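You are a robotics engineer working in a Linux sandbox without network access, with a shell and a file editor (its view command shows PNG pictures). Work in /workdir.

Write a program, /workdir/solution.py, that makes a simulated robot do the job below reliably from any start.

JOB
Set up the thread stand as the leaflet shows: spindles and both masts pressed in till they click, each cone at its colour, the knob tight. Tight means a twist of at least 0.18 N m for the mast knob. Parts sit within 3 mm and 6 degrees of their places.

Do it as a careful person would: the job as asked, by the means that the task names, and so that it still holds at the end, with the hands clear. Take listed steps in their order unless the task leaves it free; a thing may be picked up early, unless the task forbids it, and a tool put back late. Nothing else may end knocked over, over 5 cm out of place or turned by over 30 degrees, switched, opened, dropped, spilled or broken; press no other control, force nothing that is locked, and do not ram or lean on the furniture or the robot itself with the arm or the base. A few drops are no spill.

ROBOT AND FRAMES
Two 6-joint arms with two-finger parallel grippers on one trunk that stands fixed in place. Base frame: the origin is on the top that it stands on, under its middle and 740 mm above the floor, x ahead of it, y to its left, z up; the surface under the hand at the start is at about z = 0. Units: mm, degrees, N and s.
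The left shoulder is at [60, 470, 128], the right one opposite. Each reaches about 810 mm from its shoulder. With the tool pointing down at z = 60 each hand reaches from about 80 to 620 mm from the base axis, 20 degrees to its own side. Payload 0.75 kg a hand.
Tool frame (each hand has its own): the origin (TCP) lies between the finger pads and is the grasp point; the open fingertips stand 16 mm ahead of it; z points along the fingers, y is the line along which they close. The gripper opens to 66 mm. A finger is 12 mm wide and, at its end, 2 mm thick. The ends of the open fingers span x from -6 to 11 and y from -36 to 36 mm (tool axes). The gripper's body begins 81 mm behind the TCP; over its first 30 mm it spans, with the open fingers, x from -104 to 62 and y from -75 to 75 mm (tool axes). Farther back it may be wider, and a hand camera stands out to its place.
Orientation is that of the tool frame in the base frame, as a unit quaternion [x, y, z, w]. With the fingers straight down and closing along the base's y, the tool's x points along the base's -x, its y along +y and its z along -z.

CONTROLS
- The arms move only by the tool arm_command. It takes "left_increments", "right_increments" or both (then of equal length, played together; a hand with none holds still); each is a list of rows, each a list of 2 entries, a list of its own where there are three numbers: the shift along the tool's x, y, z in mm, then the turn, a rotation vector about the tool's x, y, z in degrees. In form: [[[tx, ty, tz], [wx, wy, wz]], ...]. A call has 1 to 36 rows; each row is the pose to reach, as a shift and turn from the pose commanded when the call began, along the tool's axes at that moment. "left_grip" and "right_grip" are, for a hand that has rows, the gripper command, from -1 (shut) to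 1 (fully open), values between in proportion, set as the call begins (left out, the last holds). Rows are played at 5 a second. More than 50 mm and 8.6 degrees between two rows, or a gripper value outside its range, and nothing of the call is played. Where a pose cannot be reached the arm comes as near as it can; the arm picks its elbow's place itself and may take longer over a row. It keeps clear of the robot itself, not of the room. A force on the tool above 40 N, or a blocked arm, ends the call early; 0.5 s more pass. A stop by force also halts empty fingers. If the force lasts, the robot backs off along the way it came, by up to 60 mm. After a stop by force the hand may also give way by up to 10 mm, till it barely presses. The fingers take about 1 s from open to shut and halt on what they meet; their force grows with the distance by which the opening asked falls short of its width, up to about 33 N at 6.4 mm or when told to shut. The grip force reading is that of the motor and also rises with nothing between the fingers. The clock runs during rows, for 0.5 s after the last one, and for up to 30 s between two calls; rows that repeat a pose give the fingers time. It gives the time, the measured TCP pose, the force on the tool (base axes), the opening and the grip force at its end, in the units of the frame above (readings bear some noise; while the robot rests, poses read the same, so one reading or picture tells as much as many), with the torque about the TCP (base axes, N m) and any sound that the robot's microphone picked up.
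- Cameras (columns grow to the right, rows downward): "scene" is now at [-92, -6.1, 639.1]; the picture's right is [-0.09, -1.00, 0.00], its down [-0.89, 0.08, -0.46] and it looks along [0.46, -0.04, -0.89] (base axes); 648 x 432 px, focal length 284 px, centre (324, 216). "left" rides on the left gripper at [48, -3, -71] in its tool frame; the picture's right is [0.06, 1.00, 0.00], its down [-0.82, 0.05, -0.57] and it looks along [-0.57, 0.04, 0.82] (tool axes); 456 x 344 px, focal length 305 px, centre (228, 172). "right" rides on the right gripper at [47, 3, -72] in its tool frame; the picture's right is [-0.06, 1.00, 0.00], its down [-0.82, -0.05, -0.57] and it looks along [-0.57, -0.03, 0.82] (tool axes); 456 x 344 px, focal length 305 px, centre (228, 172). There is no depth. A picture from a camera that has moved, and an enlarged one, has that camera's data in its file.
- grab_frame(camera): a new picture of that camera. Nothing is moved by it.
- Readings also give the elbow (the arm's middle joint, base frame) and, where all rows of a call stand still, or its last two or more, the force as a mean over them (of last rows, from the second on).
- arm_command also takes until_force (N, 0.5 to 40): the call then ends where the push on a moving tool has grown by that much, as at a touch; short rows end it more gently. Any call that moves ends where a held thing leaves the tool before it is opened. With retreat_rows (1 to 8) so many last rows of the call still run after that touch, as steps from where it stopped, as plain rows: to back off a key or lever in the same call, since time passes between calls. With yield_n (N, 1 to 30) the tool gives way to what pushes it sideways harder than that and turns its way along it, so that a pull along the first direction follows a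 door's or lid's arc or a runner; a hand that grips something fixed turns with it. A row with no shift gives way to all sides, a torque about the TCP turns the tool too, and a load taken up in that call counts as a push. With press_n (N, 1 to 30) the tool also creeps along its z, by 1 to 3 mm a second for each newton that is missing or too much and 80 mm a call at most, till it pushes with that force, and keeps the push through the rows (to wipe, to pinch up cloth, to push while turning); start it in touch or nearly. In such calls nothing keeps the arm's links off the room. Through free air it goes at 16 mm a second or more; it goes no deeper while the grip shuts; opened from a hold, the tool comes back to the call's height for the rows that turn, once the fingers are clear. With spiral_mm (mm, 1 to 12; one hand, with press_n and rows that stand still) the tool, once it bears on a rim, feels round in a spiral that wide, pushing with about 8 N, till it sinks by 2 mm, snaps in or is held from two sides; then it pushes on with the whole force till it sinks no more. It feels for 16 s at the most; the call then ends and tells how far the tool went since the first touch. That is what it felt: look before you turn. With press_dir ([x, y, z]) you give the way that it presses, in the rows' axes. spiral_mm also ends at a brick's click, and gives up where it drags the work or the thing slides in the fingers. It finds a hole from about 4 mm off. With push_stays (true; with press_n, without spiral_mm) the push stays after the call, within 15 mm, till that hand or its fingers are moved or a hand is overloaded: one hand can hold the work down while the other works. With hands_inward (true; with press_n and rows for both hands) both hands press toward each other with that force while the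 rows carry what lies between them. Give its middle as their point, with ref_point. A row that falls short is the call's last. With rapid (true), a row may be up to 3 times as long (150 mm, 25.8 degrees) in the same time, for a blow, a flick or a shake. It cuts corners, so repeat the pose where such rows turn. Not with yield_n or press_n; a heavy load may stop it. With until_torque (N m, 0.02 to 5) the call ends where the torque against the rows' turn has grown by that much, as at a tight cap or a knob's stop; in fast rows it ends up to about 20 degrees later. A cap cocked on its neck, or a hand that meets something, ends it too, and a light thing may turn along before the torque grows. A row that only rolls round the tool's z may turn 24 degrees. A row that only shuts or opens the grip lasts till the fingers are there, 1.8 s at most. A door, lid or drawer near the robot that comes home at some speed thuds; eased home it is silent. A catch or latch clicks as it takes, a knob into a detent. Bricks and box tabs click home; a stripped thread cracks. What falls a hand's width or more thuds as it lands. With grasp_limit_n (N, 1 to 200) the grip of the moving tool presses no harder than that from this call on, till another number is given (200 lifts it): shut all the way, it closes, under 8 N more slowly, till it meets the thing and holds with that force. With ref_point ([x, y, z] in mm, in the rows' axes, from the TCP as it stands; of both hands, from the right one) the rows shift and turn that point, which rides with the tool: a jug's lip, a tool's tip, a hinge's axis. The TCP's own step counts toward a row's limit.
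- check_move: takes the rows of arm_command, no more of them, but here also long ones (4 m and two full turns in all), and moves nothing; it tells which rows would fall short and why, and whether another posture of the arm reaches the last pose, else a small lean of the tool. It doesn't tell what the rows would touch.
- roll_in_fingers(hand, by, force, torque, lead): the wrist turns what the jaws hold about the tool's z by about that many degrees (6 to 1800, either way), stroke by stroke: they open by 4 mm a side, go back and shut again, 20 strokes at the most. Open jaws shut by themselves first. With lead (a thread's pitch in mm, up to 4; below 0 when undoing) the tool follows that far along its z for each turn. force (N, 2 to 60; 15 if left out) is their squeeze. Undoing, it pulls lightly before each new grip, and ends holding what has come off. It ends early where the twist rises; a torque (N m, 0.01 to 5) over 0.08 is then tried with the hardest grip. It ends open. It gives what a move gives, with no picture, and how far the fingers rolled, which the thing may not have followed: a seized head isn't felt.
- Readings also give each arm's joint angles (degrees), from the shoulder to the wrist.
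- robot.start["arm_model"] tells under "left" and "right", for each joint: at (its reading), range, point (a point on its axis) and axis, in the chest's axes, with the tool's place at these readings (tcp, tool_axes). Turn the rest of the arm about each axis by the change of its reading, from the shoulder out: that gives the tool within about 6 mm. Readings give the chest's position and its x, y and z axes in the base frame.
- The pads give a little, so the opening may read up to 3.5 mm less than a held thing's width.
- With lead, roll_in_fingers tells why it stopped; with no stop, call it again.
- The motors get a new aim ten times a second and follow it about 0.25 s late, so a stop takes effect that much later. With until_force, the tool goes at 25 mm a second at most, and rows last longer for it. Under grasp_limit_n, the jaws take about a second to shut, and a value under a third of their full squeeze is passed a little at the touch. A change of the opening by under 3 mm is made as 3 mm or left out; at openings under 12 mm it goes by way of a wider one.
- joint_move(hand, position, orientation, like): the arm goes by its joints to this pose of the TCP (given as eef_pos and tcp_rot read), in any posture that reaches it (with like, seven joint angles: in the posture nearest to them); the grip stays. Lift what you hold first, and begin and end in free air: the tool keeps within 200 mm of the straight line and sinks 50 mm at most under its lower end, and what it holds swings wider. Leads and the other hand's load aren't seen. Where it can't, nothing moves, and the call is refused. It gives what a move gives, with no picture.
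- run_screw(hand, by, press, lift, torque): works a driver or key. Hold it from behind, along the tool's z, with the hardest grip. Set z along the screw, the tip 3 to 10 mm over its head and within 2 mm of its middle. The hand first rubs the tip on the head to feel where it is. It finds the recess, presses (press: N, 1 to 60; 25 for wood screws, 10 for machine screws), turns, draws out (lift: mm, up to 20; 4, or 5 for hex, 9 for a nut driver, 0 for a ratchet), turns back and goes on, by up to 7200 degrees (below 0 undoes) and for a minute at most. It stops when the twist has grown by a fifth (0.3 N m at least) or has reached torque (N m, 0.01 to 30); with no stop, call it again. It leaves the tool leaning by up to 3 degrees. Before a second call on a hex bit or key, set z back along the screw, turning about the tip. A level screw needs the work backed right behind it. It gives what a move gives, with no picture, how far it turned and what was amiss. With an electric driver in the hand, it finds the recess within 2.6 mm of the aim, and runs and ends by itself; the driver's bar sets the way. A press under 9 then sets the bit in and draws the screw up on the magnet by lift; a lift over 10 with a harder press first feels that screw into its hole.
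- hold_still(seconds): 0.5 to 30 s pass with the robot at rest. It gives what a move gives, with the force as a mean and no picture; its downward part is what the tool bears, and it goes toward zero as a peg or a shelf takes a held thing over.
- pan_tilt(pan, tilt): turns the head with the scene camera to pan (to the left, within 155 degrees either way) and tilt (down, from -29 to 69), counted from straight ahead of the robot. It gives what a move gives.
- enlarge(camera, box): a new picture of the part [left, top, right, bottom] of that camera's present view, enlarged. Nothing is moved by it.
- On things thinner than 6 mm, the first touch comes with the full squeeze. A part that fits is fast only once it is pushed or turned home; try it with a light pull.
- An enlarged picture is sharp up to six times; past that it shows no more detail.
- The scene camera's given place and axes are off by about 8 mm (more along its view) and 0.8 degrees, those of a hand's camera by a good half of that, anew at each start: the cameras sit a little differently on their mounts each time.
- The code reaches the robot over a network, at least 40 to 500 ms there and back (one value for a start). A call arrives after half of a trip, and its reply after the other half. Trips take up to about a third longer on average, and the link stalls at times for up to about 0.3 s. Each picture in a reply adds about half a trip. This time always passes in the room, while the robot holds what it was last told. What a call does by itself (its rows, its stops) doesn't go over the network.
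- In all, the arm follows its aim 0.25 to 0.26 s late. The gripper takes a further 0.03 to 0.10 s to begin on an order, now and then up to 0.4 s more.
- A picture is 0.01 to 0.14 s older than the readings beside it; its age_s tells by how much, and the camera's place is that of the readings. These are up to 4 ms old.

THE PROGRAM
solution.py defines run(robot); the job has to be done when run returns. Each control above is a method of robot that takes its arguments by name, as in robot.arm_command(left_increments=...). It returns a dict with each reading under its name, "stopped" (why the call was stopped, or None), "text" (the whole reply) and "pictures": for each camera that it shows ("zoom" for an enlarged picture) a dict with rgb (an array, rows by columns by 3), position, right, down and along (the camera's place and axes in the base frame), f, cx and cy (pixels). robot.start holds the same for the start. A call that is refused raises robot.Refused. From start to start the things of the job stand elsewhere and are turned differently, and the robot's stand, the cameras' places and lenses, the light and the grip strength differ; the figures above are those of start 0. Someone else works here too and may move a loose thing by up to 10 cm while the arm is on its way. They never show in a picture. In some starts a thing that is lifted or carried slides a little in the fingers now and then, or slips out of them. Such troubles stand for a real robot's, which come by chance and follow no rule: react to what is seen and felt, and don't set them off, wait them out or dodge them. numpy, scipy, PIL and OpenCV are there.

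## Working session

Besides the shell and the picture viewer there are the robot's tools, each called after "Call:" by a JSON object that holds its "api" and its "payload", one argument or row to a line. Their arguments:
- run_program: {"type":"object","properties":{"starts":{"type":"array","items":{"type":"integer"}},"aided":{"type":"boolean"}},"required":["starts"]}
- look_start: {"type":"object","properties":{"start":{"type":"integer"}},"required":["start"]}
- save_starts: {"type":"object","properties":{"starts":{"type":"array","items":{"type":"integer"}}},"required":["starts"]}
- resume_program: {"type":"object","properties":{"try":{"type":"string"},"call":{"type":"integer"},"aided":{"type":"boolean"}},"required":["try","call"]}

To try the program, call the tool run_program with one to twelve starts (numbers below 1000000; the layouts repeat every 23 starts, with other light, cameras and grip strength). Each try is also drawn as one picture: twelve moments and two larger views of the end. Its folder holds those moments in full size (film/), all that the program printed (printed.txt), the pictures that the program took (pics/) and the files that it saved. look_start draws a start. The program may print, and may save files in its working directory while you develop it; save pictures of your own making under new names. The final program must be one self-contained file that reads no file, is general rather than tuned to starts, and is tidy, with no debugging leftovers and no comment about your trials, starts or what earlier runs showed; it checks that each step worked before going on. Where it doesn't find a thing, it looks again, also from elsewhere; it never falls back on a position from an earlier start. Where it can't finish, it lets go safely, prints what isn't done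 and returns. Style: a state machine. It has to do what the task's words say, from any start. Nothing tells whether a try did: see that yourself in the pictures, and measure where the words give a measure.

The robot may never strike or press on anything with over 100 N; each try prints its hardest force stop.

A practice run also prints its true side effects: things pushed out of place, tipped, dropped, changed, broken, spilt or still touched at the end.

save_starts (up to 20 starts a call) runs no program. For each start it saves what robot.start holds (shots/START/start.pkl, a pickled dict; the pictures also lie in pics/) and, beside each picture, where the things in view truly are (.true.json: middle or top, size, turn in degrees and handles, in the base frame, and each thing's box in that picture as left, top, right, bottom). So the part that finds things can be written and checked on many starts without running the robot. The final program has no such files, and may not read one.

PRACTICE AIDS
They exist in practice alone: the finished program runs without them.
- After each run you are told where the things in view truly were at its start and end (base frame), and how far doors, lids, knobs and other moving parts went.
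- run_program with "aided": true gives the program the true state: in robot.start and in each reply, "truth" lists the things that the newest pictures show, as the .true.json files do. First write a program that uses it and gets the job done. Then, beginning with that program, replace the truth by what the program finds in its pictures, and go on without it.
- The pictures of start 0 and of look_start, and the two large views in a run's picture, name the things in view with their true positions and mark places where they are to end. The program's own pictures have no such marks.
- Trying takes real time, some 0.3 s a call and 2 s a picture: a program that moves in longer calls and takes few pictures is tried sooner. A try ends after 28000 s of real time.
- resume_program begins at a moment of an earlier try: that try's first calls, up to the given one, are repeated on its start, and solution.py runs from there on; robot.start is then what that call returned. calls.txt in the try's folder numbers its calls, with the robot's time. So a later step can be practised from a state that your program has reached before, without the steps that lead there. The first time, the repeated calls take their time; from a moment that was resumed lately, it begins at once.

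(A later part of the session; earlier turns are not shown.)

Call:
{"api": "run_program", "payload": {
  "starts": [0,1,2,3,4,5]
}}

```text
start 0: the program ran to its end; ended at 669 s after 353 calls; force stops 0; side effects: none; picture: runs/028_start0/film.png
truly, at the start (base frame, mm): thread stand base middle [294.0, -5.0, 20.0], turned -90.0 degrees; cone holder middle [444.0, -402.0, 16.0], turned 111.0 degrees; overlock cone middle [271.0, 283.0, 48.0], turned -175.0 degrees; cone holder middle [156.0, -182.0, 16.0], turned -148.0 degrees; overlock cone middle [40.0, 164.0, 48.0], turned -158.0 degrees; cone holder middle [509.0, -138.0, 16.0], turned 128.0 degrees; overlock cone middle [347.0, 401.0, 48.0], turned -19.0 degrees; cone holder middle [261.0, -520.0, 16.0], turned 113.0 degrees; overlock cone middle [163.0, 339.0, 48.0], turned -9.0 degrees; thread guide bar middle [175.0, 41.0, 7.0], turned 85.0 degrees; spindle middle [370.0, -265.0, 59.0], turned -100.0 degrees; spindle middle [363.0, -302.0, 59.0], turned -100.0 degrees; spindle middle [356.0, -340.0, 59.0], turned -100.0 degrees; spindle middle [349.0, -377.0, 59.0], turned -100.0 degrees; lower mast middle [342.0, -416.0, 83.0], turned -100.0 degrees; mast extension middle [240.0, -306.0, 58.0], turned -77.0 degrees
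truly, at the end (base frame, mm): thread stand base middle [262.0, -78.0, 20.0], turned -99.0 degrees; cone holder middle [256.0, -138.0, 39.0], turned 161.0 degrees; overlock cone middle [289.0, 63.0, 75.0], turned -139.0 degrees; overlock cone middle [276.0, -21.0, 75.0], turned -48.0 degrees; cone holder middle [275.0, -20.0, 39.0], turned 163.0 degrees; overlock cone middle [256.0, -139.0, 75.0], turned -27.0 degrees; cone holder middle [242.0, -221.0, 39.0], turned 134.0 degrees; overlock cone middle [106.0, 72.0, 25.0], turned -19.0 degrees; thread guide bar middle [175.0, 41.0, 7.0], turned 85.0 degrees; spindle middle [242.0, -221.0, 56.0], turned -54.0 degrees; lower mast middle [341.0, -417.0, 83.0], turned -100.0 degrees; mast extension middle [240.0, -306.0, 58.0], turned -77.0 degrees; mast knob middle [168.0, -374.0, 9.0], turned 88.0 degrees; leaflet middle [576.0, 204.0, 133.0], turned -80.0 degrees; spindle block middle [355.0, -342.0, 13.0], turned -100.0 degrees
pick: the yellow cone is not where it was
Not done: 1 x cone, 1 x lower mast, 1 x mast extension, 1 x guide bar, 1 x knob

start 1: the program ran to its end; ended at 120 s after 67 calls; force stops 0; side effects: cone base is still touched; picture: runs/028_start1/film.png
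truly, at the start (base frame, mm): thread stand base middle [430.0, 27.0, 20.0], turned -5.0 degrees; cone holder middle [549.0, -408.0, 16.0], turned 143.0 degrees; overlock cone middle [242.0, 154.0, 48.0], turned 76.0 degrees; cone holder middle [180.0, -302.0, 16.0], turned 70.0 degrees; overlock cone middle [118.0, 193.0, 48.0], turned 169.0 degrees; cone holder middle [323.0, -495.0, 16.0], turned 118.0 degrees; overlock cone middle [389.0, 362.0, 48.0], turned -151.0 degrees; cone holder middle [506.0, -292.0, 16.0], turned 53.0 degrees; overlock cone middle [239.0, 420.0, 48.0], turned 155.0 degrees; thread guide bar middle [293.0, -71.0, 7.0], turned 178.0 degrees; spindle middle [389.0, -192.0, 59.0], turned -89.0 degrees; spindle middle [390.0, -230.0, 59.0], turned -89.0 degrees; spindle middle [390.0, -268.0, 59.0], turned -89.0 degrees; spindle middle [391.0, -306.0, 59.0], turned -89.0 degrees; lower mast middle [392.0, -346.0, 83.0], turned -89.0 degrees; mast extension middle [311.0, -284.0, 58.0], turned -72.0 degrees
truly, at the end (base frame, mm): thread stand base middle [308.0, -53.0, 20.0], turned 17.0 degrees; cone holder middle [549.0, -408.0, 16.0], turned 143.0 degrees; overlock cone middle [242.0, 154.0, 48.0], turned 76.0 degrees; cone holder middle [180.0, -302.0, 16.0], turned 70.0 degrees; overlock cone middle [118.0, 193.0, 48.0], turned 169.0 degrees; cone holder middle [323.0, -495.0, 16.0], turned 118.0 degrees; overlock cone middle [389.0, 362.0, 48.0], turned -151.0 degrees; cone holder middle [506.0, -292.0, 16.0], turned 53.0 degrees; thread guide bar middle [192.0, -224.0, 7.0], turned -150.0 degrees; spindle middle [389.0, -192.0, 59.0], turned -89.0 degrees; spindle middle [390.0, -230.0, 59.0], turned -89.0 degrees; spindle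 middle [390.0, -268.0, 59.0], turned -89.0 degrees; spindle middle [391.0, -306.0, 59.0], turned -89.0 degrees; lower mast middle [392.0, -346.0, 83.0], turned -89.0 degrees; mast extension middle [311.0, -284.0, 58.0], turned -72.0 degrees; mast knob middle [291.0, -344.0, 9.0], turned -102.0 degrees
haul: the left arm was stopped: stopped in row 4 (left hand): the held thing left the tool; the commanded pose is now the measured one
Not done: 4 x spindle, 4 x cone holder, 4 x cone, 1 x lower mast, 1 x mast extension, 1 x guide bar, 1 x knob

start 2: the program ran to its end; ended at 339 s after 159 calls; force stops 0; side effects: none; picture: runs/028_start2/film.png
truly, at the start (base frame, mm): thread stand base middle [343.0, 31.0, 20.0], turned -91.0 degrees; cone holder middle [392.0, -355.0, 16.0], turned -105.0 degrees; overlock cone middle [385.0, 315.0, 48.0], turned -83.0 degrees; cone holder middle [458.0, -460.0, 16.0], turned 153.0 degrees; overlock cone middle [291.0, 288.0, 48.0], turned -74.0 degrees; cone holder middle [484.0, 6.0, 16.0], turned -91.0 degrees; overlock cone middle [387.0, 406.0, 48.0], turned 93.0 degrees; cone holder middle [240.0, -169.0, 16.0], turned 98.0 degrees; overlock cone middle [297.0, 488.0, 48.0], turned 175.0 degrees; thread guide bar middle [170.0, 85.0, 7.0], turned -59.0 degrees; spindle middle [480.0, -203.0, 59.0], turned -78.0 degrees; spindle middle [488.0, -240.0, 59.0], turned -78.0 degrees; spindle middle [495.0, -277.0, 59.0], turned -78.0 degrees; spindle middle [503.0, -314.0, 59.0], turned -78.0 degrees; lower mast middle [511.0, -353.0, 83.0], turned -78.0 degrees; mast extension middle [309.0, -390.0, 58.0], turned -106.0 degrees
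truly, at the end (base frame, mm): thread stand base middle [330.0, -126.0, 20.0], turned -82.0 degrees; cone holder middle [392.0, -355.0, 16.0], turned -105.0 degrees; overlock cone middle [385.0, 315.0, 48.0], turned -83.0 degrees; cone holder middle [458.0, -460.0, 16.0], turned 153.0 degrees; overlock cone middle [291.0, 288.0, 48.0], turned -74.0 degrees; cone holder middle [484.0, 6.0, 16.0], turned -91.0 degrees; overlock cone middle [387.0, 406.0, 48.0], turned 93.0 degrees; cone holder middle [240.0, -169.0, 16.0], turned 98.0 degrees; overlock cone middle [297.0, 488.0, 48.0], turned 175.0 degrees; thread guide bar middle [170.0, 85.0, 7.0], turned -59.0 degrees; spindle middle [312.0, 18.0, 56.0], turned -82.0 degrees; spindle middle [324.0, -66.0, 56.0], turned -68.0 degrees; spindle middle [342.0, -185.0, 56.0], turned -50.0 degrees; spindle middle [500.0, -314.0, 59.0], turned -76.0 degrees; lower mast middle [510.0, -353.0, 83.0], turned -76.0 degrees; mast extension middle [309.0, -390.0, 58.0], turned -106.0 degrees
pick: the spindle is not where it was
Not done: 1 x spindle, 4 x cone holder, 4 x cone, 1 x lower mast, 1 x mast extension, 1 x guide bar, 1 x knob

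start 3: the program ran to its end; ended at 1 s after 1 calls; force stops 0; side effects: none; picture: runs/028_start3/film.png
truly, at the start (base frame, mm): thread stand base middle [294.0, -5.0, 20.0], turned -90.0 degrees; cone holder middle [502.0, -167.0, 16.0], turned -117.0 degrees; overlock cone middle [341.0, 274.0, 48.0], turned -106.0 degrees; cone holder middle [11.0, -195.0, 16.0], turned 80.0 degrees; overlock cone middle [98.0, 224.0, 48.0], turned 128.0 degrees; cone holder middle [262.0, -267.0, 16.0], turned 111.0 degrees; overlock cone middle [302.0, 418.0, 48.0], turned -13.0 degrees; cone holder middle [274.0, -519.0, 16.0], turned -41.0 degrees; overlock cone middle [65.0, 329.0, 48.0], turned -64.0 degrees; thread guide bar middle [107.0, 0.0, 7.0], turned 97.0 degrees; spindle middle [361.0, -294.0, 59.0], turned -70.0 degrees; spindle middle [374.0, -329.0, 59.0], turned -70.0 degrees; spindle middle [387.0, -365.0, 59.0], turned -70.0 degrees; spindle middle [400.0, -401.0, 59.0], turned -70.0 degrees; lower mast middle [414.0, -438.0, 83.0], turned -70.0 degrees; mast extension middle [303.0, -424.0, 58.0], turned -121.0 degrees
truly, at the end (base frame, mm): thread stand base middle [294.0, -5.0, 20.0], turned -90.0 degrees; cone holder middle [502.0, -167.0, 16.0], turned -117.0 degrees; overlock cone middle [341.0, 274.0, 48.0], turned -106.0 degrees; cone holder middle [11.0, -195.0, 16.0], turned 80.0 degrees; overlock cone middle [98.0, 224.0, 48.0], turned 128.0 degrees; cone holder middle [262.0, -267.0, 16.0], turned 111.0 degrees; overlock cone middle [302.0, 418.0, 48.0], turned -13.0 degrees; cone holder middle [274.0, -519.0, 16.0], turned -41.0 degrees; overlock cone middle [65.0, 329.0, 48.0], turned -64.0 degrees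; thread guide bar middle [107.0, 0.0, 7.0], turned 97.0 degrees; spindle middle [361.0, -294.0, 59.0], turned -70.0 degrees; spindle middle [374.0, -329.0, 59.0], turned -70.0 degrees; spindle middle [387.0, -365.0, 59.0], turned -70.0 degrees; spindle middle [400.0, -401.0, 59.0], turned -70.0 degrees; lower mast middle [414.0, -438.0, 83.0], turned -70.0 degrees; mast extension middle [303.0, -424.0, 58.0], turned -121.0 degrees
begin: a pose is out of reach
Not done: 4 x spindle, 4 x cone holder, 4 x cone, 1 x lower mast, 1 x mast extension, 1 x guide bar, 1 x knob

start 4: the program ran to its end; ended at 105 s after 41 calls; force stops 0; side effects: none; picture: runs/028_start4/film.png
truly, at the start (base frame, mm): thread stand base middle [367.0, 70.0, 20.0], turned 93.0 degrees; cone holder middle [82.0, -250.0, 16.0], turned -122.0 degrees; overlock cone middle [318.0, 311.0, 48.0], turned -11.0 degrees; cone holder middle [138.0, -54.0, 16.0], turned -88.0 degrees; overlock cone middle [171.0, 254.0, 48.0], turned 131.0 degrees; cone holder middle [488.0, -454.0, 16.0], turned 68.0 degrees; overlock cone middle [356.0, 428.0, 48.0], turned 18.0 degrees; cone holder middle [541.0, -251.0, 16.0], turned 62.0 degrees; overlock cone middle [203.0, 371.0, 48.0], turned 53.0 degrees; thread guide bar middle [237.0, -10.0, 7.0], turned -89.0 degrees; spindle middle [306.0, -164.0, 59.0], turned -59.0 degrees; spindle middle [326.0, -197.0, 59.0], turned -59.0 degrees; spindle middle [346.0, -229.0, 59.0], turned -59.0 degrees; spindle middle [365.0, -262.0, 59.0], turned -59.0 degrees; lower mast middle [386.0, -296.0, 83.0], turned -59.0 degrees; mast extension middle [243.0, -232.0, 58.0], turned -53.0 degrees
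truly, at the end (base frame, mm): thread stand base middle [367.0, 70.0, 20.0], turned 93.0 degrees; cone holder middle [82.0, -250.0, 16.0], turned -122.0 degrees; overlock cone middle [318.0, 311.0, 48.0], turned -11.0 degrees; cone holder middle [138.0, -54.0, 16.0], turned -88.0 degrees; overlock cone middle [171.0, 254.0, 48.0], turned 131.0 degrees; cone holder middle [488.0, -454.0, 16.0], turned 68.0 degrees; overlock cone middle [356.0, 428.0, 48.0], turned 18.0 degrees; cone holder middle [541.0, -251.0, 16.0], turned 62.0 degrees; overlock cone middle [203.0, 371.0, 48.0], turned 53.0 degrees; thread guide bar middle [271.0, 56.0, 7.0], turned -90.0 degrees; spindle middle [306.0, -164.0, 59.0], turned -59.0 degrees; spindle middle [326.0, -197.0, 59.0], turned -59.0 degrees; lower mast middle [386.0, -296.0, 83.0], turned -59.0 degrees; mast extension middle [243.0, -232.0, 58.0], turned -53.0 degrees; mast knob middle [168.0, -225.0, 9.0], turned -111.0 degrees; spindle block middle [347.0, -231.0, 13.0], turned -59.0 degrees
pick: the guide bar is not where it was
Not done: 4 x spindle, 4 x cone holder, 4 x cone, 1 x lower mast, 1 x mast extension, 1 x guide bar, 1 x knob

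start 5: the program ran to its end; ended at 119 s after 49 calls; force stops 0; side effects: none; picture: runs/028_start5/film.png
truly, at the start (base frame, mm): thread stand base middle [373.0, 34.0, 20.0], turned -96.0 degrees; cone holder middle [158.0, -109.0, 16.0], turned 161.0 degrees; overlock cone middle [414.0, 300.0, 48.0], turned 146.0 degrees; cone holder middle [186.0, -306.0, 16.0], turned -32.0 degrees; overlock cone middle [203.0, 277.0, 48.0], turned 85.0 degrees; cone holder middle [579.0, -158.0, 16.0], turned -119.0 degrees; overlock cone middle [353.0, 442.0, 48.0], turned 8.0 degrees; cone holder middle [161.0, -202.0, 16.0], turned 148.0 degrees; overlock cone middle [184.0, 375.0, 48.0], turned -147.0 degrees; thread guide bar middle [156.0, 81.0, 7.0], turned -122.0 degrees; spindle middle [393.0, -229.0, 59.0], turned -87.0 degrees; spindle middle [395.0, -267.0, 59.0], turned -87.0 degrees; spindle middle [397.0, -305.0, 59.0], turned -87.0 degrees; spindle middle [399.0, -343.0, 59.0], turned -87.0 degrees; lower mast middle [401.0, -383.0, 83.0], turned -87.0 degrees; mast extension middle [334.0, -301.0, 58.0], turned -53.0 degrees
truly, at the end (base frame, mm): thread stand base middle [313.0, -60.0, 20.0], turned -112.0 degrees; cone holder middle [158.0, -109.0, 16.0], turned 161.0 degrees; overlock cone middle [414.0, 300.0, 48.0], turned 146.0 degrees; cone holder middle [186.0, -306.0, 16.0], turned -32.0 degrees; overlock cone middle [203.0, 277.0, 48.0], turned 85.0 degrees; cone holder middle [579.0, -158.0, 16.0], turned -119.0 degrees; overlock cone middle [353.0, 442.0, 48.0], turned 8.0 degrees; cone holder middle [161.0, -202.0, 16.0], turned 148.0 degrees; overlock cone middle [184.0, 375.0, 48.0], turned -147.0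 degrees; thread guide bar middle [156.0, 81.0, 7.0], turned -122.0 degrees; spindle middle [393.0, -229.0, 59.0], turned -87.0 degrees; spindle middle [395.0, -267.0, 59.0], turned -87.0 degrees; mast extension middle [334.0, -301.0, 58.0], turned -53.0 degrees; mast knob middle [284.0, -389.0, 9.0], turned 52.0 degrees; spindle block middle [397.0, -307.0, 13.0], turned -87.0 degrees; leaflet middle [596.0, 290.0, 133.0], turned -96.0 degrees
haul: the right arm was stopped: stopped in row 4 (right hand): the held thing left the tool; the commanded pose is now the measured one
Not done: 4 x spindle, 4 x cone holder, 4 x cone, 1 x lower mast, 1 x mast extension, 1 x guide bar, 1 x knob
```

```bash
cd /workdir && ls && wc -l src/*.py
```

```text
build.py
cal.pkl
cal2.pkl
dm.py
exp
geo.py
mont.py
mounts.pkl
off.py
ov.py
pics
pnp.pkl
pnp2.pkl
runs
shots
solution.py
src
start0
t1.py
t_base.py
t_cal.py
t_cal2.py
t_chk.py
t_chk2.py
t_chk3.py
t_chk4.py
t_chk5.py
t_chk6.py
t_col.py
t_fin.py
t_fric.py
t_geo.py
t_geo2.py
t_grip.py
t_kin.py
t_list.py
t_near.py
t_plan.py
t_sim.py
t_sur.py
t_top.py
t_wall.py
t_why.py
tl.py
view
worlds.pkl
  183 src/a_core.py
  249 src/b_fit.py
  188 src/c_shapes.py
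   81 src/d_rig.py
  176 src/e_arm.py
  232 src/f_world.py
  450 src/g_plan.py
  325 src/h_job.py
   37 src/i_dev.py
   15 src/kin0.py
   77 src/v0.py
   39 src/xlib.py
 2052 total
```

```bash
cd /workdir && cat src/a_core.py src/b_fit.py
```

```text
"""Sets up the overlock thread stand as its leaflet shows.

The program finds the parts with the scene camera, calibrates both arms on the stand's
base, slides the base to where the arms can work on it, and fits the parts in the
leaflet's order. Lengths are in mm and angles in radians; poses are 4 x 4 matrices.
"""
import functools
import itertools
from dataclasses import dataclass

import cv2
import numpy as np
from scipy.spatial.transform import Rotation

DEG = np.pi / 180
UP = np.array([0.0, 0.0, 1.0])
HANDS = ("left", "right")
np.set_printoptions(precision=2, suppress=True, linewidth=170)  #DEV
LOG = open("log.txt", "w") if __name__ != "offline" else None  #DEV
def log(*a): print(*a, file=LOG, flush=True)  #DEV


class Setback(Exception):
    """A step did not work; the state machine looks again and has another go."""


# ---------------------------------------------------------------- geometry

def turn(rotvec):
    return cv2.Rodrigues(np.array(rotvec, float))[0]


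def rotvec(R):
    return Rotation.from_matrix(R[:3, :3]).as_rotvec()


def rot_z(a):
    c, s = np.cos(a), np.sin(a)
    return np.array([[c, -s, 0], [s, c, 0], [0, 0, 1]])


def rot_y(a):
    c, s = np.cos(a), np.sin(a)
    return np.array([[c, 0, s], [0, 1, 0], [-s, 0, c]])


def pose(p=(0, 0, 0), R=np.eye(3)):
    T = np.eye(4)
    T[:3, :3], T[:3, 3] = R, p
    return T


def flat(x, y, yaw=0.0, z=0.0):
    return pose((x, y, z), rot_z(yaw))


def inv(T):
    return pose(-T[:3, :3].T @ T[:3, 3], T[:3, :3].T)


def apply(T, points):
    return np.asarray(points, float) @ T[:3, :3].T + T[:3, 3]


def shifted(T, by):
    return pose(by) @ T


def nudge(x):
    """The pose of a shift x[:3] and a rotation vector x[3:]."""
    return pose(x[:3], turn(x[3:]))


def twist(T):
    return np.r_[T[:3, 3], rotvec(T)]


def yaw_of(T):
    return np.arctan2(T[1, 0], T[0, 0])


def lean_of(T):
    return np.arccos(np.clip(T[2, 2], -1, 1))


def wrap(a, period=2 * np.pi):
    return (a + period / 2) % period - period / 2


def norm(v):
    return np.linalg.norm(v, axis=-1)


def gap(A, B):
    """Distance between two poses, seen from above."""
    return norm(A[:2, 3] - B[:2, 3])


def effort(A, B):
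    """The length of a move, with a degree of turn counted as 4 mm."""
    cosine = np.clip((np.sum(A[:3, :3] * B[:3, :3]) - 1) / 2, -1, 1)
    return max(norm(A[:3, 3] - B[:3, 3]), 4 * np.arccos(cosine) / DEG)


def between(A, B, shares):
    turned = rotvec(inv(A) @ B)
    return [pose(A[:3, 3] + s * (B[:3, 3] - A[:3, 3]), A[:3, :3] @ turn(s * turned)) for s in shares]


def straight(A, B, step):
    """Poses on the straight way from A to B, slowing down at both ends."""
    n = int(1.5 * effort(A, B) / step) + 1
    return between(A, B, (1 - np.cos(np.pi * np.arange(1, n + 1) / n)) / 2)


def tool_down(p, heading, tilt=0.0):
    """The tool at p, its camera looking along heading, its fingers tilted that way."""
    return pose(p, rot_z(heading) @ rot_y(np.pi - tilt))


def heading_of(T):
    return np.arctan2(-T[0, 1], T[1, 1])


# ---------------------------------------------------------------- arm kinematics

SHOULDER = {"left": np.array([60.0, 470.0, 128.0]), "right": np.array([60.0, -470.0, 128.0])}
UPPER_ARM = np.array([59.55, 0.0, 300.0])
FOREARM, HAND = 300.0, 199.73
JOINT_LOW = np.array([-150, -70, 24, -120, 12, -163]) * DEG
JOINT_HIGH = np.array([150, 66, 168, 120, 120, 163]) * DEG


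def links(hand, q):
    """Where the upper arm's corner, the elbow and the wrist are, and the tool's pose."""
    R = rot_z(q[0]) @ rot_y(q[1])
    corner = SHOULDER[hand] + R[:, 2] * UPPER_ARM[2]
    elbow = SHOULDER[hand] + R @ UPPER_ARM
    R = R @ rot_y(q[2])
    wrist = elbow + R[:, 2] * FOREARM
    R = R @ rot_z(q[3]) @ rot_y(q[4]) @ rot_z(q[5])
    return corner, elbow, wrist, pose(wrist + R[:, 2] * HAND, R)


def forward(hand, q):
    return links(hand, q)[3]


def inverse(hand, T):
    """Joint angles for a tool pose, elbow up; None beyond the arm's reach."""
    w = T[:3, 3] - T[:3, 2] * HAND - SHOULDER[hand]
    upper, d = norm(UPPER_ARM), norm(w)
    if not 20 < d < upper + FOREARM:
        return None
    bend = np.arctan2(UPPER_ARM[0], UPPER_ARM[2])
    waist = np.arctan2(w[1], w[0])
    shoulder = (np.arctan2(norm(w[:2]), w[2]) - bend
                - np.arccos((upper ** 2 + d ** 2 - FOREARM ** 2) / (2 * upper * d)))
    elbow = np.pi + bend - np.arccos((upper ** 2 + FOREARM ** 2 - d ** 2) / (2 * upper * FOREARM))
    M = (rot_z(waist) @ rot_y(shoulder + elbow)).T @ T[:3, :3]
    return np.array([waist, shoulder, elbow, np.arctan2(M[1, 2], M[0, 2]),
                     np.arccos(np.clip(M[2, 2], -1, 1)), np.arctan2(M[2, 1], -M[2, 0])])


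def joint_room(q):
    """How far each joint is from the ends of its range, and the arm from folding onto itself."""
    folded = 0.22 * q[1] + q[2] + 0.3 * q[4] * np.cos(q[3])
    return np.r_[np.minimum(q - JOINT_LOW, JOINT_HIGH - q), 167 * DEG - folded]


def joint_margin(q):
    return -np.pi if q is None else joint_room(q).min()


def joint_friction(hand, q):
    """How far each joint sags under its aim, and how far it trails it when it moves."""
    _, elbow, wrist, T = links(hand, q)
    out = rot_z(q[0])[:, 0]
    reach = [(p - SHOULDER[hand]) @ out for p in (elbow, wrist, T[:3, 3])]
    load = np.dot(reach, [0.0091, 0.0084, 0.0029])
    sag = np.array([0, -0.1 - 0.2 * load, -0.3, 0, 0, 0])
    trail = np.array([0.13, 0.68 + 0.075 * abs(load), 0.3, 0.16, 0.26, 0.15])
    return sag * DEG, trail * DEG


# ---------------------------------------------------------------- fitting outlines to pictures

# What tells a thing's side of an edge from the other side, as weights on log R, G, B.
BRIGHT = np.ones(3) / 3
DARK = -BRIGHT
NOT_GREEN = np.array([1.0, -2.0, 1.0])
RED = np.array([0.7, -0.7, 0.0])
ANY = np.zeros(3)

# Log red and log blue over green, less those of the table.
TABLE_CHROMA = np.float32([-0.24, -0.12])
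COLOURS = {"table": (0, 0), "white": (0.2, 0.08), "black": (0.2, 0.08), "wood": (0.5, -0.2), "red": (1.0, 0.1),
           "orange": (0.8, -0.36), "teal": (-0.5, 0.17), "purple": (0.53, 0.7), "yellow": (0.3, -0.8)}
NEAREST_COLOUR = np.argmin([norm(np.dstack(np.mgrid[-64:64, -64:64]) / 50 - c) for c in COLOURS.values()], 0)


class View:
    """A picture, with the pose that its camera reported and the pose that it really had.

    cover holds for each pixel the height below which something else hides what is there.
    """

    def __init__(self, picture, camera):
        self.camera, self.rgb, self.f = camera, picture["rgb"], picture["f"]
        u, _, vt = np.linalg.svd(np.array([picture[k] for k in ("right", "down", "along")]).T)
        self.reported = self.pose = pose(picture["position"], u @ vt)
        self.centre = np.array([picture["cx"], picture["cy"]])
        self.size = np.array(self.rgb.shape[1::-1])
        self.cover = np.full(self.rgb.shape[:2], -np.inf, "f4")
        self.blurred = {}

    def soft(self, sigma):
        if sigma not in self.blurred:
            self.blurred[sigma] = np.log(cv2.GaussianBlur(self.rgb.astype("f4"), (0, 0), sigma) + 30)
        return self.blurred[sigma]

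    def pixels(self, in_camera):
        return in_camera[..., :2] / np.maximum(in_camera[..., 2:], 1) * self.f + self.centre

    def project(self, points):
        return self.pixels(apply(inv(self.pose), points))

    def on_plane(self, uv, z):
        """The points at height z that these pixels show."""
        xy = (np.asarray(uv, float) - self.centre) / self.f
        rays = np.concatenate([xy, np.ones_like(xy[..., :1])], -1) @ self.pose[:3, :3].T
        return self.pose[:3, 3] + rays * (z - self.pose[2, 3]) / np.minimum(rays[..., 2:], -1e-3)

    def at(self, image, uv):
        i = np.clip(uv, 0, self.size - 1).astype(int)
        return image[i[..., 1], i[..., 0]]

    def sees(self, uv, z):
        return ((uv > 3) & (uv < self.size - 3)).all(-1) & (z > self.at(self.cover, uv))

    def hide(self, points, below=np.inf, margin=2.5):
        """Covers the pixels of a convex body with these corners."""
        c = apply(inv(self.pose), points)
        c = c[c[:, 2] > 15]
        if len(c) > 2:
            hull, mask = cv2.convexHull(self.pixels(c).astype("i4")), np.zeros(self.cover.shape, "u1")
            cv2.fillConvexPoly(mask, hull, 1)
            cv2.polylines(mask, [hull], True, 1, int(2 * margin * self.f / np.median(c[:, 2])) + 2)
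            np.maximum(self.cover, below, out=self.cover, where=mask > 0)

    def sample(self, uv, sigma):
        return sample(self.soft(sigma), uv)

    def colours(self):
        """For each pixel, its place in COLOURS, judged against the table's green."""
        light = np.log(cv2.GaussianBlur(self.rgb.astype("f4"), (0, 0), 1.2) + 10)
        chroma = light[..., ::2] - light[..., 1:2]
        green = (chroma.mean(-1) < -0.12) & (np.abs(chroma[..., 0] - chroma[..., 1]) < 0.3)
        chroma -= np.median(chroma[green], 0) if green.sum() > 500 else TABLE_CHROMA
        steps = np.clip(chroma * 50 + 64.5, 0, 127).astype("u1")
        colours = NEAREST_COLOUR[steps[..., 0], steps[..., 1]]
        table, level = (colours == 0).astype("f4"), light.mean(-1)
        near = [cv2.blur(cv2.blur(a, (121, 121)), (121, 121)) for a in (level * table, table)]
        around = (near[0] + 0.01 * np.median(level)) / (near[1] + 0.01)
        colours[(colours == 1) & (level < around - 0.25)] = 2
        colours[(colours == 0) & (level < around - 0.55)] = 2
        return colours

    def shows(self, colour, points):
        """Which of these points are in view, and which of those have this colour."""
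        c = apply(inv(self.pose), points)
        uv = self.pixels(c)
        seen = self.sees(uv, np.asarray(points)[..., 2]) & (c[..., 2] > 20)
        return seen, seen & (self.at(self.colours, uv) == list(COLOURS).index(colour))


def sample(image, uv):
    points = (uv - 0.5).astype("f4").reshape(-1, 2)
    padded = np.pad(points, ((0, -len(points) % 256), (0, 0))).reshape(-1, 256, 2)
    values = cv2.remap(image, padded, None, cv2.INTER_LINEAR, borderMode=cv2.BORDER_REPLICATE)
    return values.reshape((-1,) + image.shape[2:])[:len(points)].reshape(uv.shape[:-1] + image.shape[2:])


class Outline:
    """Points on the edges of a thing that can be seen from eye, in the thing's frame."""

    def __init__(self, eye):
        self.eye, self.rows = eye, []

    def add(self, points, along, outward, contrast, shown=True):
        rows = np.hstack(np.broadcast_arrays(points, along, outward, contrast))
        self.rows.append(rows[np.broadcast_to(shown, len(rows))])

    def line(self, a, b, outward, contrast, n):
        a, b = np.array(a, float), np.array(b, float)
        steps = (np.arange(n)[:, None] + 0.7) / (n + 0.4)
        self.add(a + (b - a) * steps, (b - a) / norm(b - a), outward, contrast)

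    def ring(self, centre, radius, contrast, n, facing=(-2, 2)):
        """A level circle, as far as its cosine towards the eye lies within facing."""
        a = np.arange(n) * 2 * np.pi / n
        out = np.c_[np.cos(a), np.sin(a), np.zeros(n)]
        points = np.add(centre, radius * out)
        sight = (self.eye - points)[:, :2]
        cosine = (sight * out[:, :2]).sum(1) / (norm(sight) + 1e-9)
        self.add(points, np.cross(UP, out), out, contrast, (cosine > facing[0]) & (cosine < facing[1]))

    def flanks(self, r0, z0, r1, z1, contrast, n):
        """The two silhouette lines of a cone round the z axis."""
        cosine = (r0 + (r1 - r0) / (z1 - z0) * (self.eye[2] - z0)) / (norm(self.eye[:2]) + 1e-9)
        if abs(cosine) < 0.95:
            for side in (-1, 1):
                out = rot_z(np.arctan2(self.eye[1], self.eye[0]) + side * np.arccos(cosine))[:, 0]
                self.line(out * r0 + UP * z0, out * r1 + UP * z1, out, contrast, n)

    def rectangle(self, centre, half, contrast, spacing, near=True, far=True):
        """A level rectangle; near and far choose the sides that face the eye or face away."""
        for axis, side in itertools.product((0, 1), (-1, 1)):
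            out, along = np.eye(3)[axis] * side, np.eye(3)[1 - axis] * half[1 - axis]
            middle = np.add(centre, out * half[axis])
            if near if (self.eye - middle) @ out > 0 else far:
                n = max(3, round(2 * half[1 - axis] / spacing))
                self.line(middle - along, middle + along, out, contrast, n)

    def post(self, half, z0, z1, contrast, n):
        """The two silhouette edges of an upright square bar."""
        for sx, sy in itertools.product((-1, 1), (-1, 1)):
            if (self.eye[0] * sx > half) != (self.eye[1] * sy > half):
                out = np.array([sx, sy, 0.0])
                self.line(out * half + UP * z0, out * half + UP * z1, out, contrast, n)


def outline_in(view, shape, T):
    """A shape's edge points at pose T that the view shows: points, pixels, normals, contrasts."""
    M = inv(view.pose) @ T
    outline = Outline(inv(M)[:3, 3])
    shape(outline)
    points, along, out, contrast = np.split(np.vstack(outline.rows), 4, axis=1)
    in_camera = apply(M, points)
    uv = view.pixels(in_camera)
    normal = (view.pixels(apply(M, points + 0.1 * along)) - uv)[:, ::-1] * [1, -1]
    normal /= norm(normal)[:, None] + 1e-9
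    normal *= np.where(((view.pixels(apply(M, points + 0.1 * out)) - uv) * normal).sum(1) < 0, -1, 1)[:, None]
    shown = view.sees(uv, apply(T, points)[:, 2]) & (in_camera[:, 2] > 20)
    return points[shown], uv[shown], normal[shown], contrast[shown]


def edge_strength(step, contrast):
    return np.where(contrast.any(-1), (step * contrast).sum(-1), 0.58 * norm(step))


def nearest_edges(view, uv, normal, contrast, reach):
    """How far along each normal the best edge lies, in pixels, and how strong it is."""
    step = 1.0 if reach <= 6 else 2.0 if reach <= 16 else 3.0
    t = np.arange(-np.ceil(reach / step) - 2, np.ceil(reach / step) + 3) * step
    across = (normal[:, ::-1] * [1, -1])[:, None, None] * (np.array([-1.5, 0, 1.5]) * step)[:, None]
    profile = view.sample(uv[:, None, None] + normal[:, None, None] * t[:, None, None] + across, 0.7 * step).mean(2)
    s = edge_strength(profile[:, :-2] - profile[:, 2:], contrast[:, None])
    middle, t = s[:, 1:-1], t[2:-2]
    peak = (middle >= s[:, :-2]) & (middle > s[:, 2:]) & (middle > 0)
    i = np.arange(len(uv))
    j = np.argmax(np.where(peak, np.sqrt(np.abs(middle)) * np.exp(-0.5 * (t / reach) ** 2), -1), 1)
    a, b, c = s[i, j], s[i, j + 1], s[i, j + 2]
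    offset = t[j] + step * np.clip(0.5 * (a - c) / np.minimum(a - 2 * b + c, -1e-9), -0.5, 0.5)
    return offset, np.where(peak[i, j], b, 0)


class Fit:
    """A shape's pose fitted to the edges in some views, starting from a guess.

    quality is the share of the outline in view that was found, count the number of
    points found, and information the inverse covariance of the pose.
    """

    def __init__(self, views, shape, guess, spread, reaches=(12, 8, 5, 3, 2, 2), faint=0.03):
        self.pose, self.quality, self.count, self.information = guess, 0.0, 0, np.zeros((6, 6))
        moved = np.zeros(6)
        for reach in reaches:
            rows = np.vstack([self.measure(view, shape, reach) for view in views])
            shown = len(rows)
            rows = rows[rows[:, 7] > faint]
            if len(rows) < 6:
                self.quality, self.count = 0.0, 0
                return
            J, offset, trust = rows[:, :6] @ spread, rows[:, 6], np.minimum(rows[:, 7] / (4 * faint), 1)
            step = np.zeros(6)
            for scale in np.maximum(reach / np.array([2, 3, 4, 5]), 0.5):
                weight = trust / (1 + ((offset - J @ step) / scale) ** 2) ** 2 / (2 * scale) ** 2
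                step = np.linalg.solve(J.T @ (J * weight[:, None]) + np.eye(6), J.T @ (weight * offset) - moved)
            moved += step
            self.pose = self.pose @ nudge(spread @ step)
            self.count = int((np.abs(offset - J @ step) < 0.6 * max(reach, 2)).sum())
            self.quality = self.count / shown
            self.information = rows[:, :6].T @ (rows[:, :6] * weight[:, None])

    def measure(self, view, shape, reach):
        points, uv, normal, contrast = outline_in(view, shape, self.pose)
        if not len(points):
            return np.zeros((0, 8))
        M = inv(view.pose) @ self.pose
        c = apply(M, points)
        g = np.c_[normal, -(normal * c[:, :2]).sum(1) / c[:, 2]] * view.f / c[:, 2:] @ M[:3, :3]
        return np.c_[g, np.cross(points, g), np.transpose(nearest_edges(view, uv, normal, contrast, reach))]


def spread(shift, rise=0.0, lean=0.0, yaw=0.0, pivot=0.0):
    """How far a pose may be off in its own axes, leaning about a point at height pivot."""
    modes = np.diag(np.r_[np.broadcast_to(shift, 2), rise, np.broadcast_to(lean, 2), yaw].astype(float))
    modes[:3, 3:] = np.cross(UP * pivot, modes[3:, 3:].T).T
    return modes


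def search(view, shape, T, spans, about=None, step=3.0, cap=0.15):
    """The pose near T at which a shape's outline meets the most edges, and its score.

    spans tells how far it may be shifted along and turned about the axes of the frame about.
    """
    about = T if about is None else about
    outline = outline_in(view, shape, T)
    points, uv, normal, contrast = (column[::len(column) // 130 + 1] for column in outline)
    if len(uv) < 8:
        return T, -1.0
    local, to_camera = apply(inv(about) @ T, points), inv(view.pose) @ about
    travels = [np.median(norm(view.pixels(apply(to_camera @ nudge(x), local)) - uv)) for x in np.diag(spans)]
    counts = np.round(np.array(travels) / step)
    nudges = np.array(list(itertools.product(*[np.arange(-n, n + 1) / max(n, 1) for n in counts]))) * spans
    moved = local @ Rotation.from_rotvec(-nudges[:, 3:]).as_matrix() + nudges[:, None, :3]
    at, half = view.pixels(apply(to_camera, moved)), normal * step * 0.8
    strength = edge_strength(view.sample(at - half, 0.7 * step) - view.sample(at + half, 0.7 * step), contrast)
    scores = (np.clip(strength, -cap / 3, cap) * view.sees(at, apply(T, points)[:, 2])).mean(1) / cap
    return about @ nudge(nudges[scores.argmax()]) @ inv(about) @ T, scores.max()
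```

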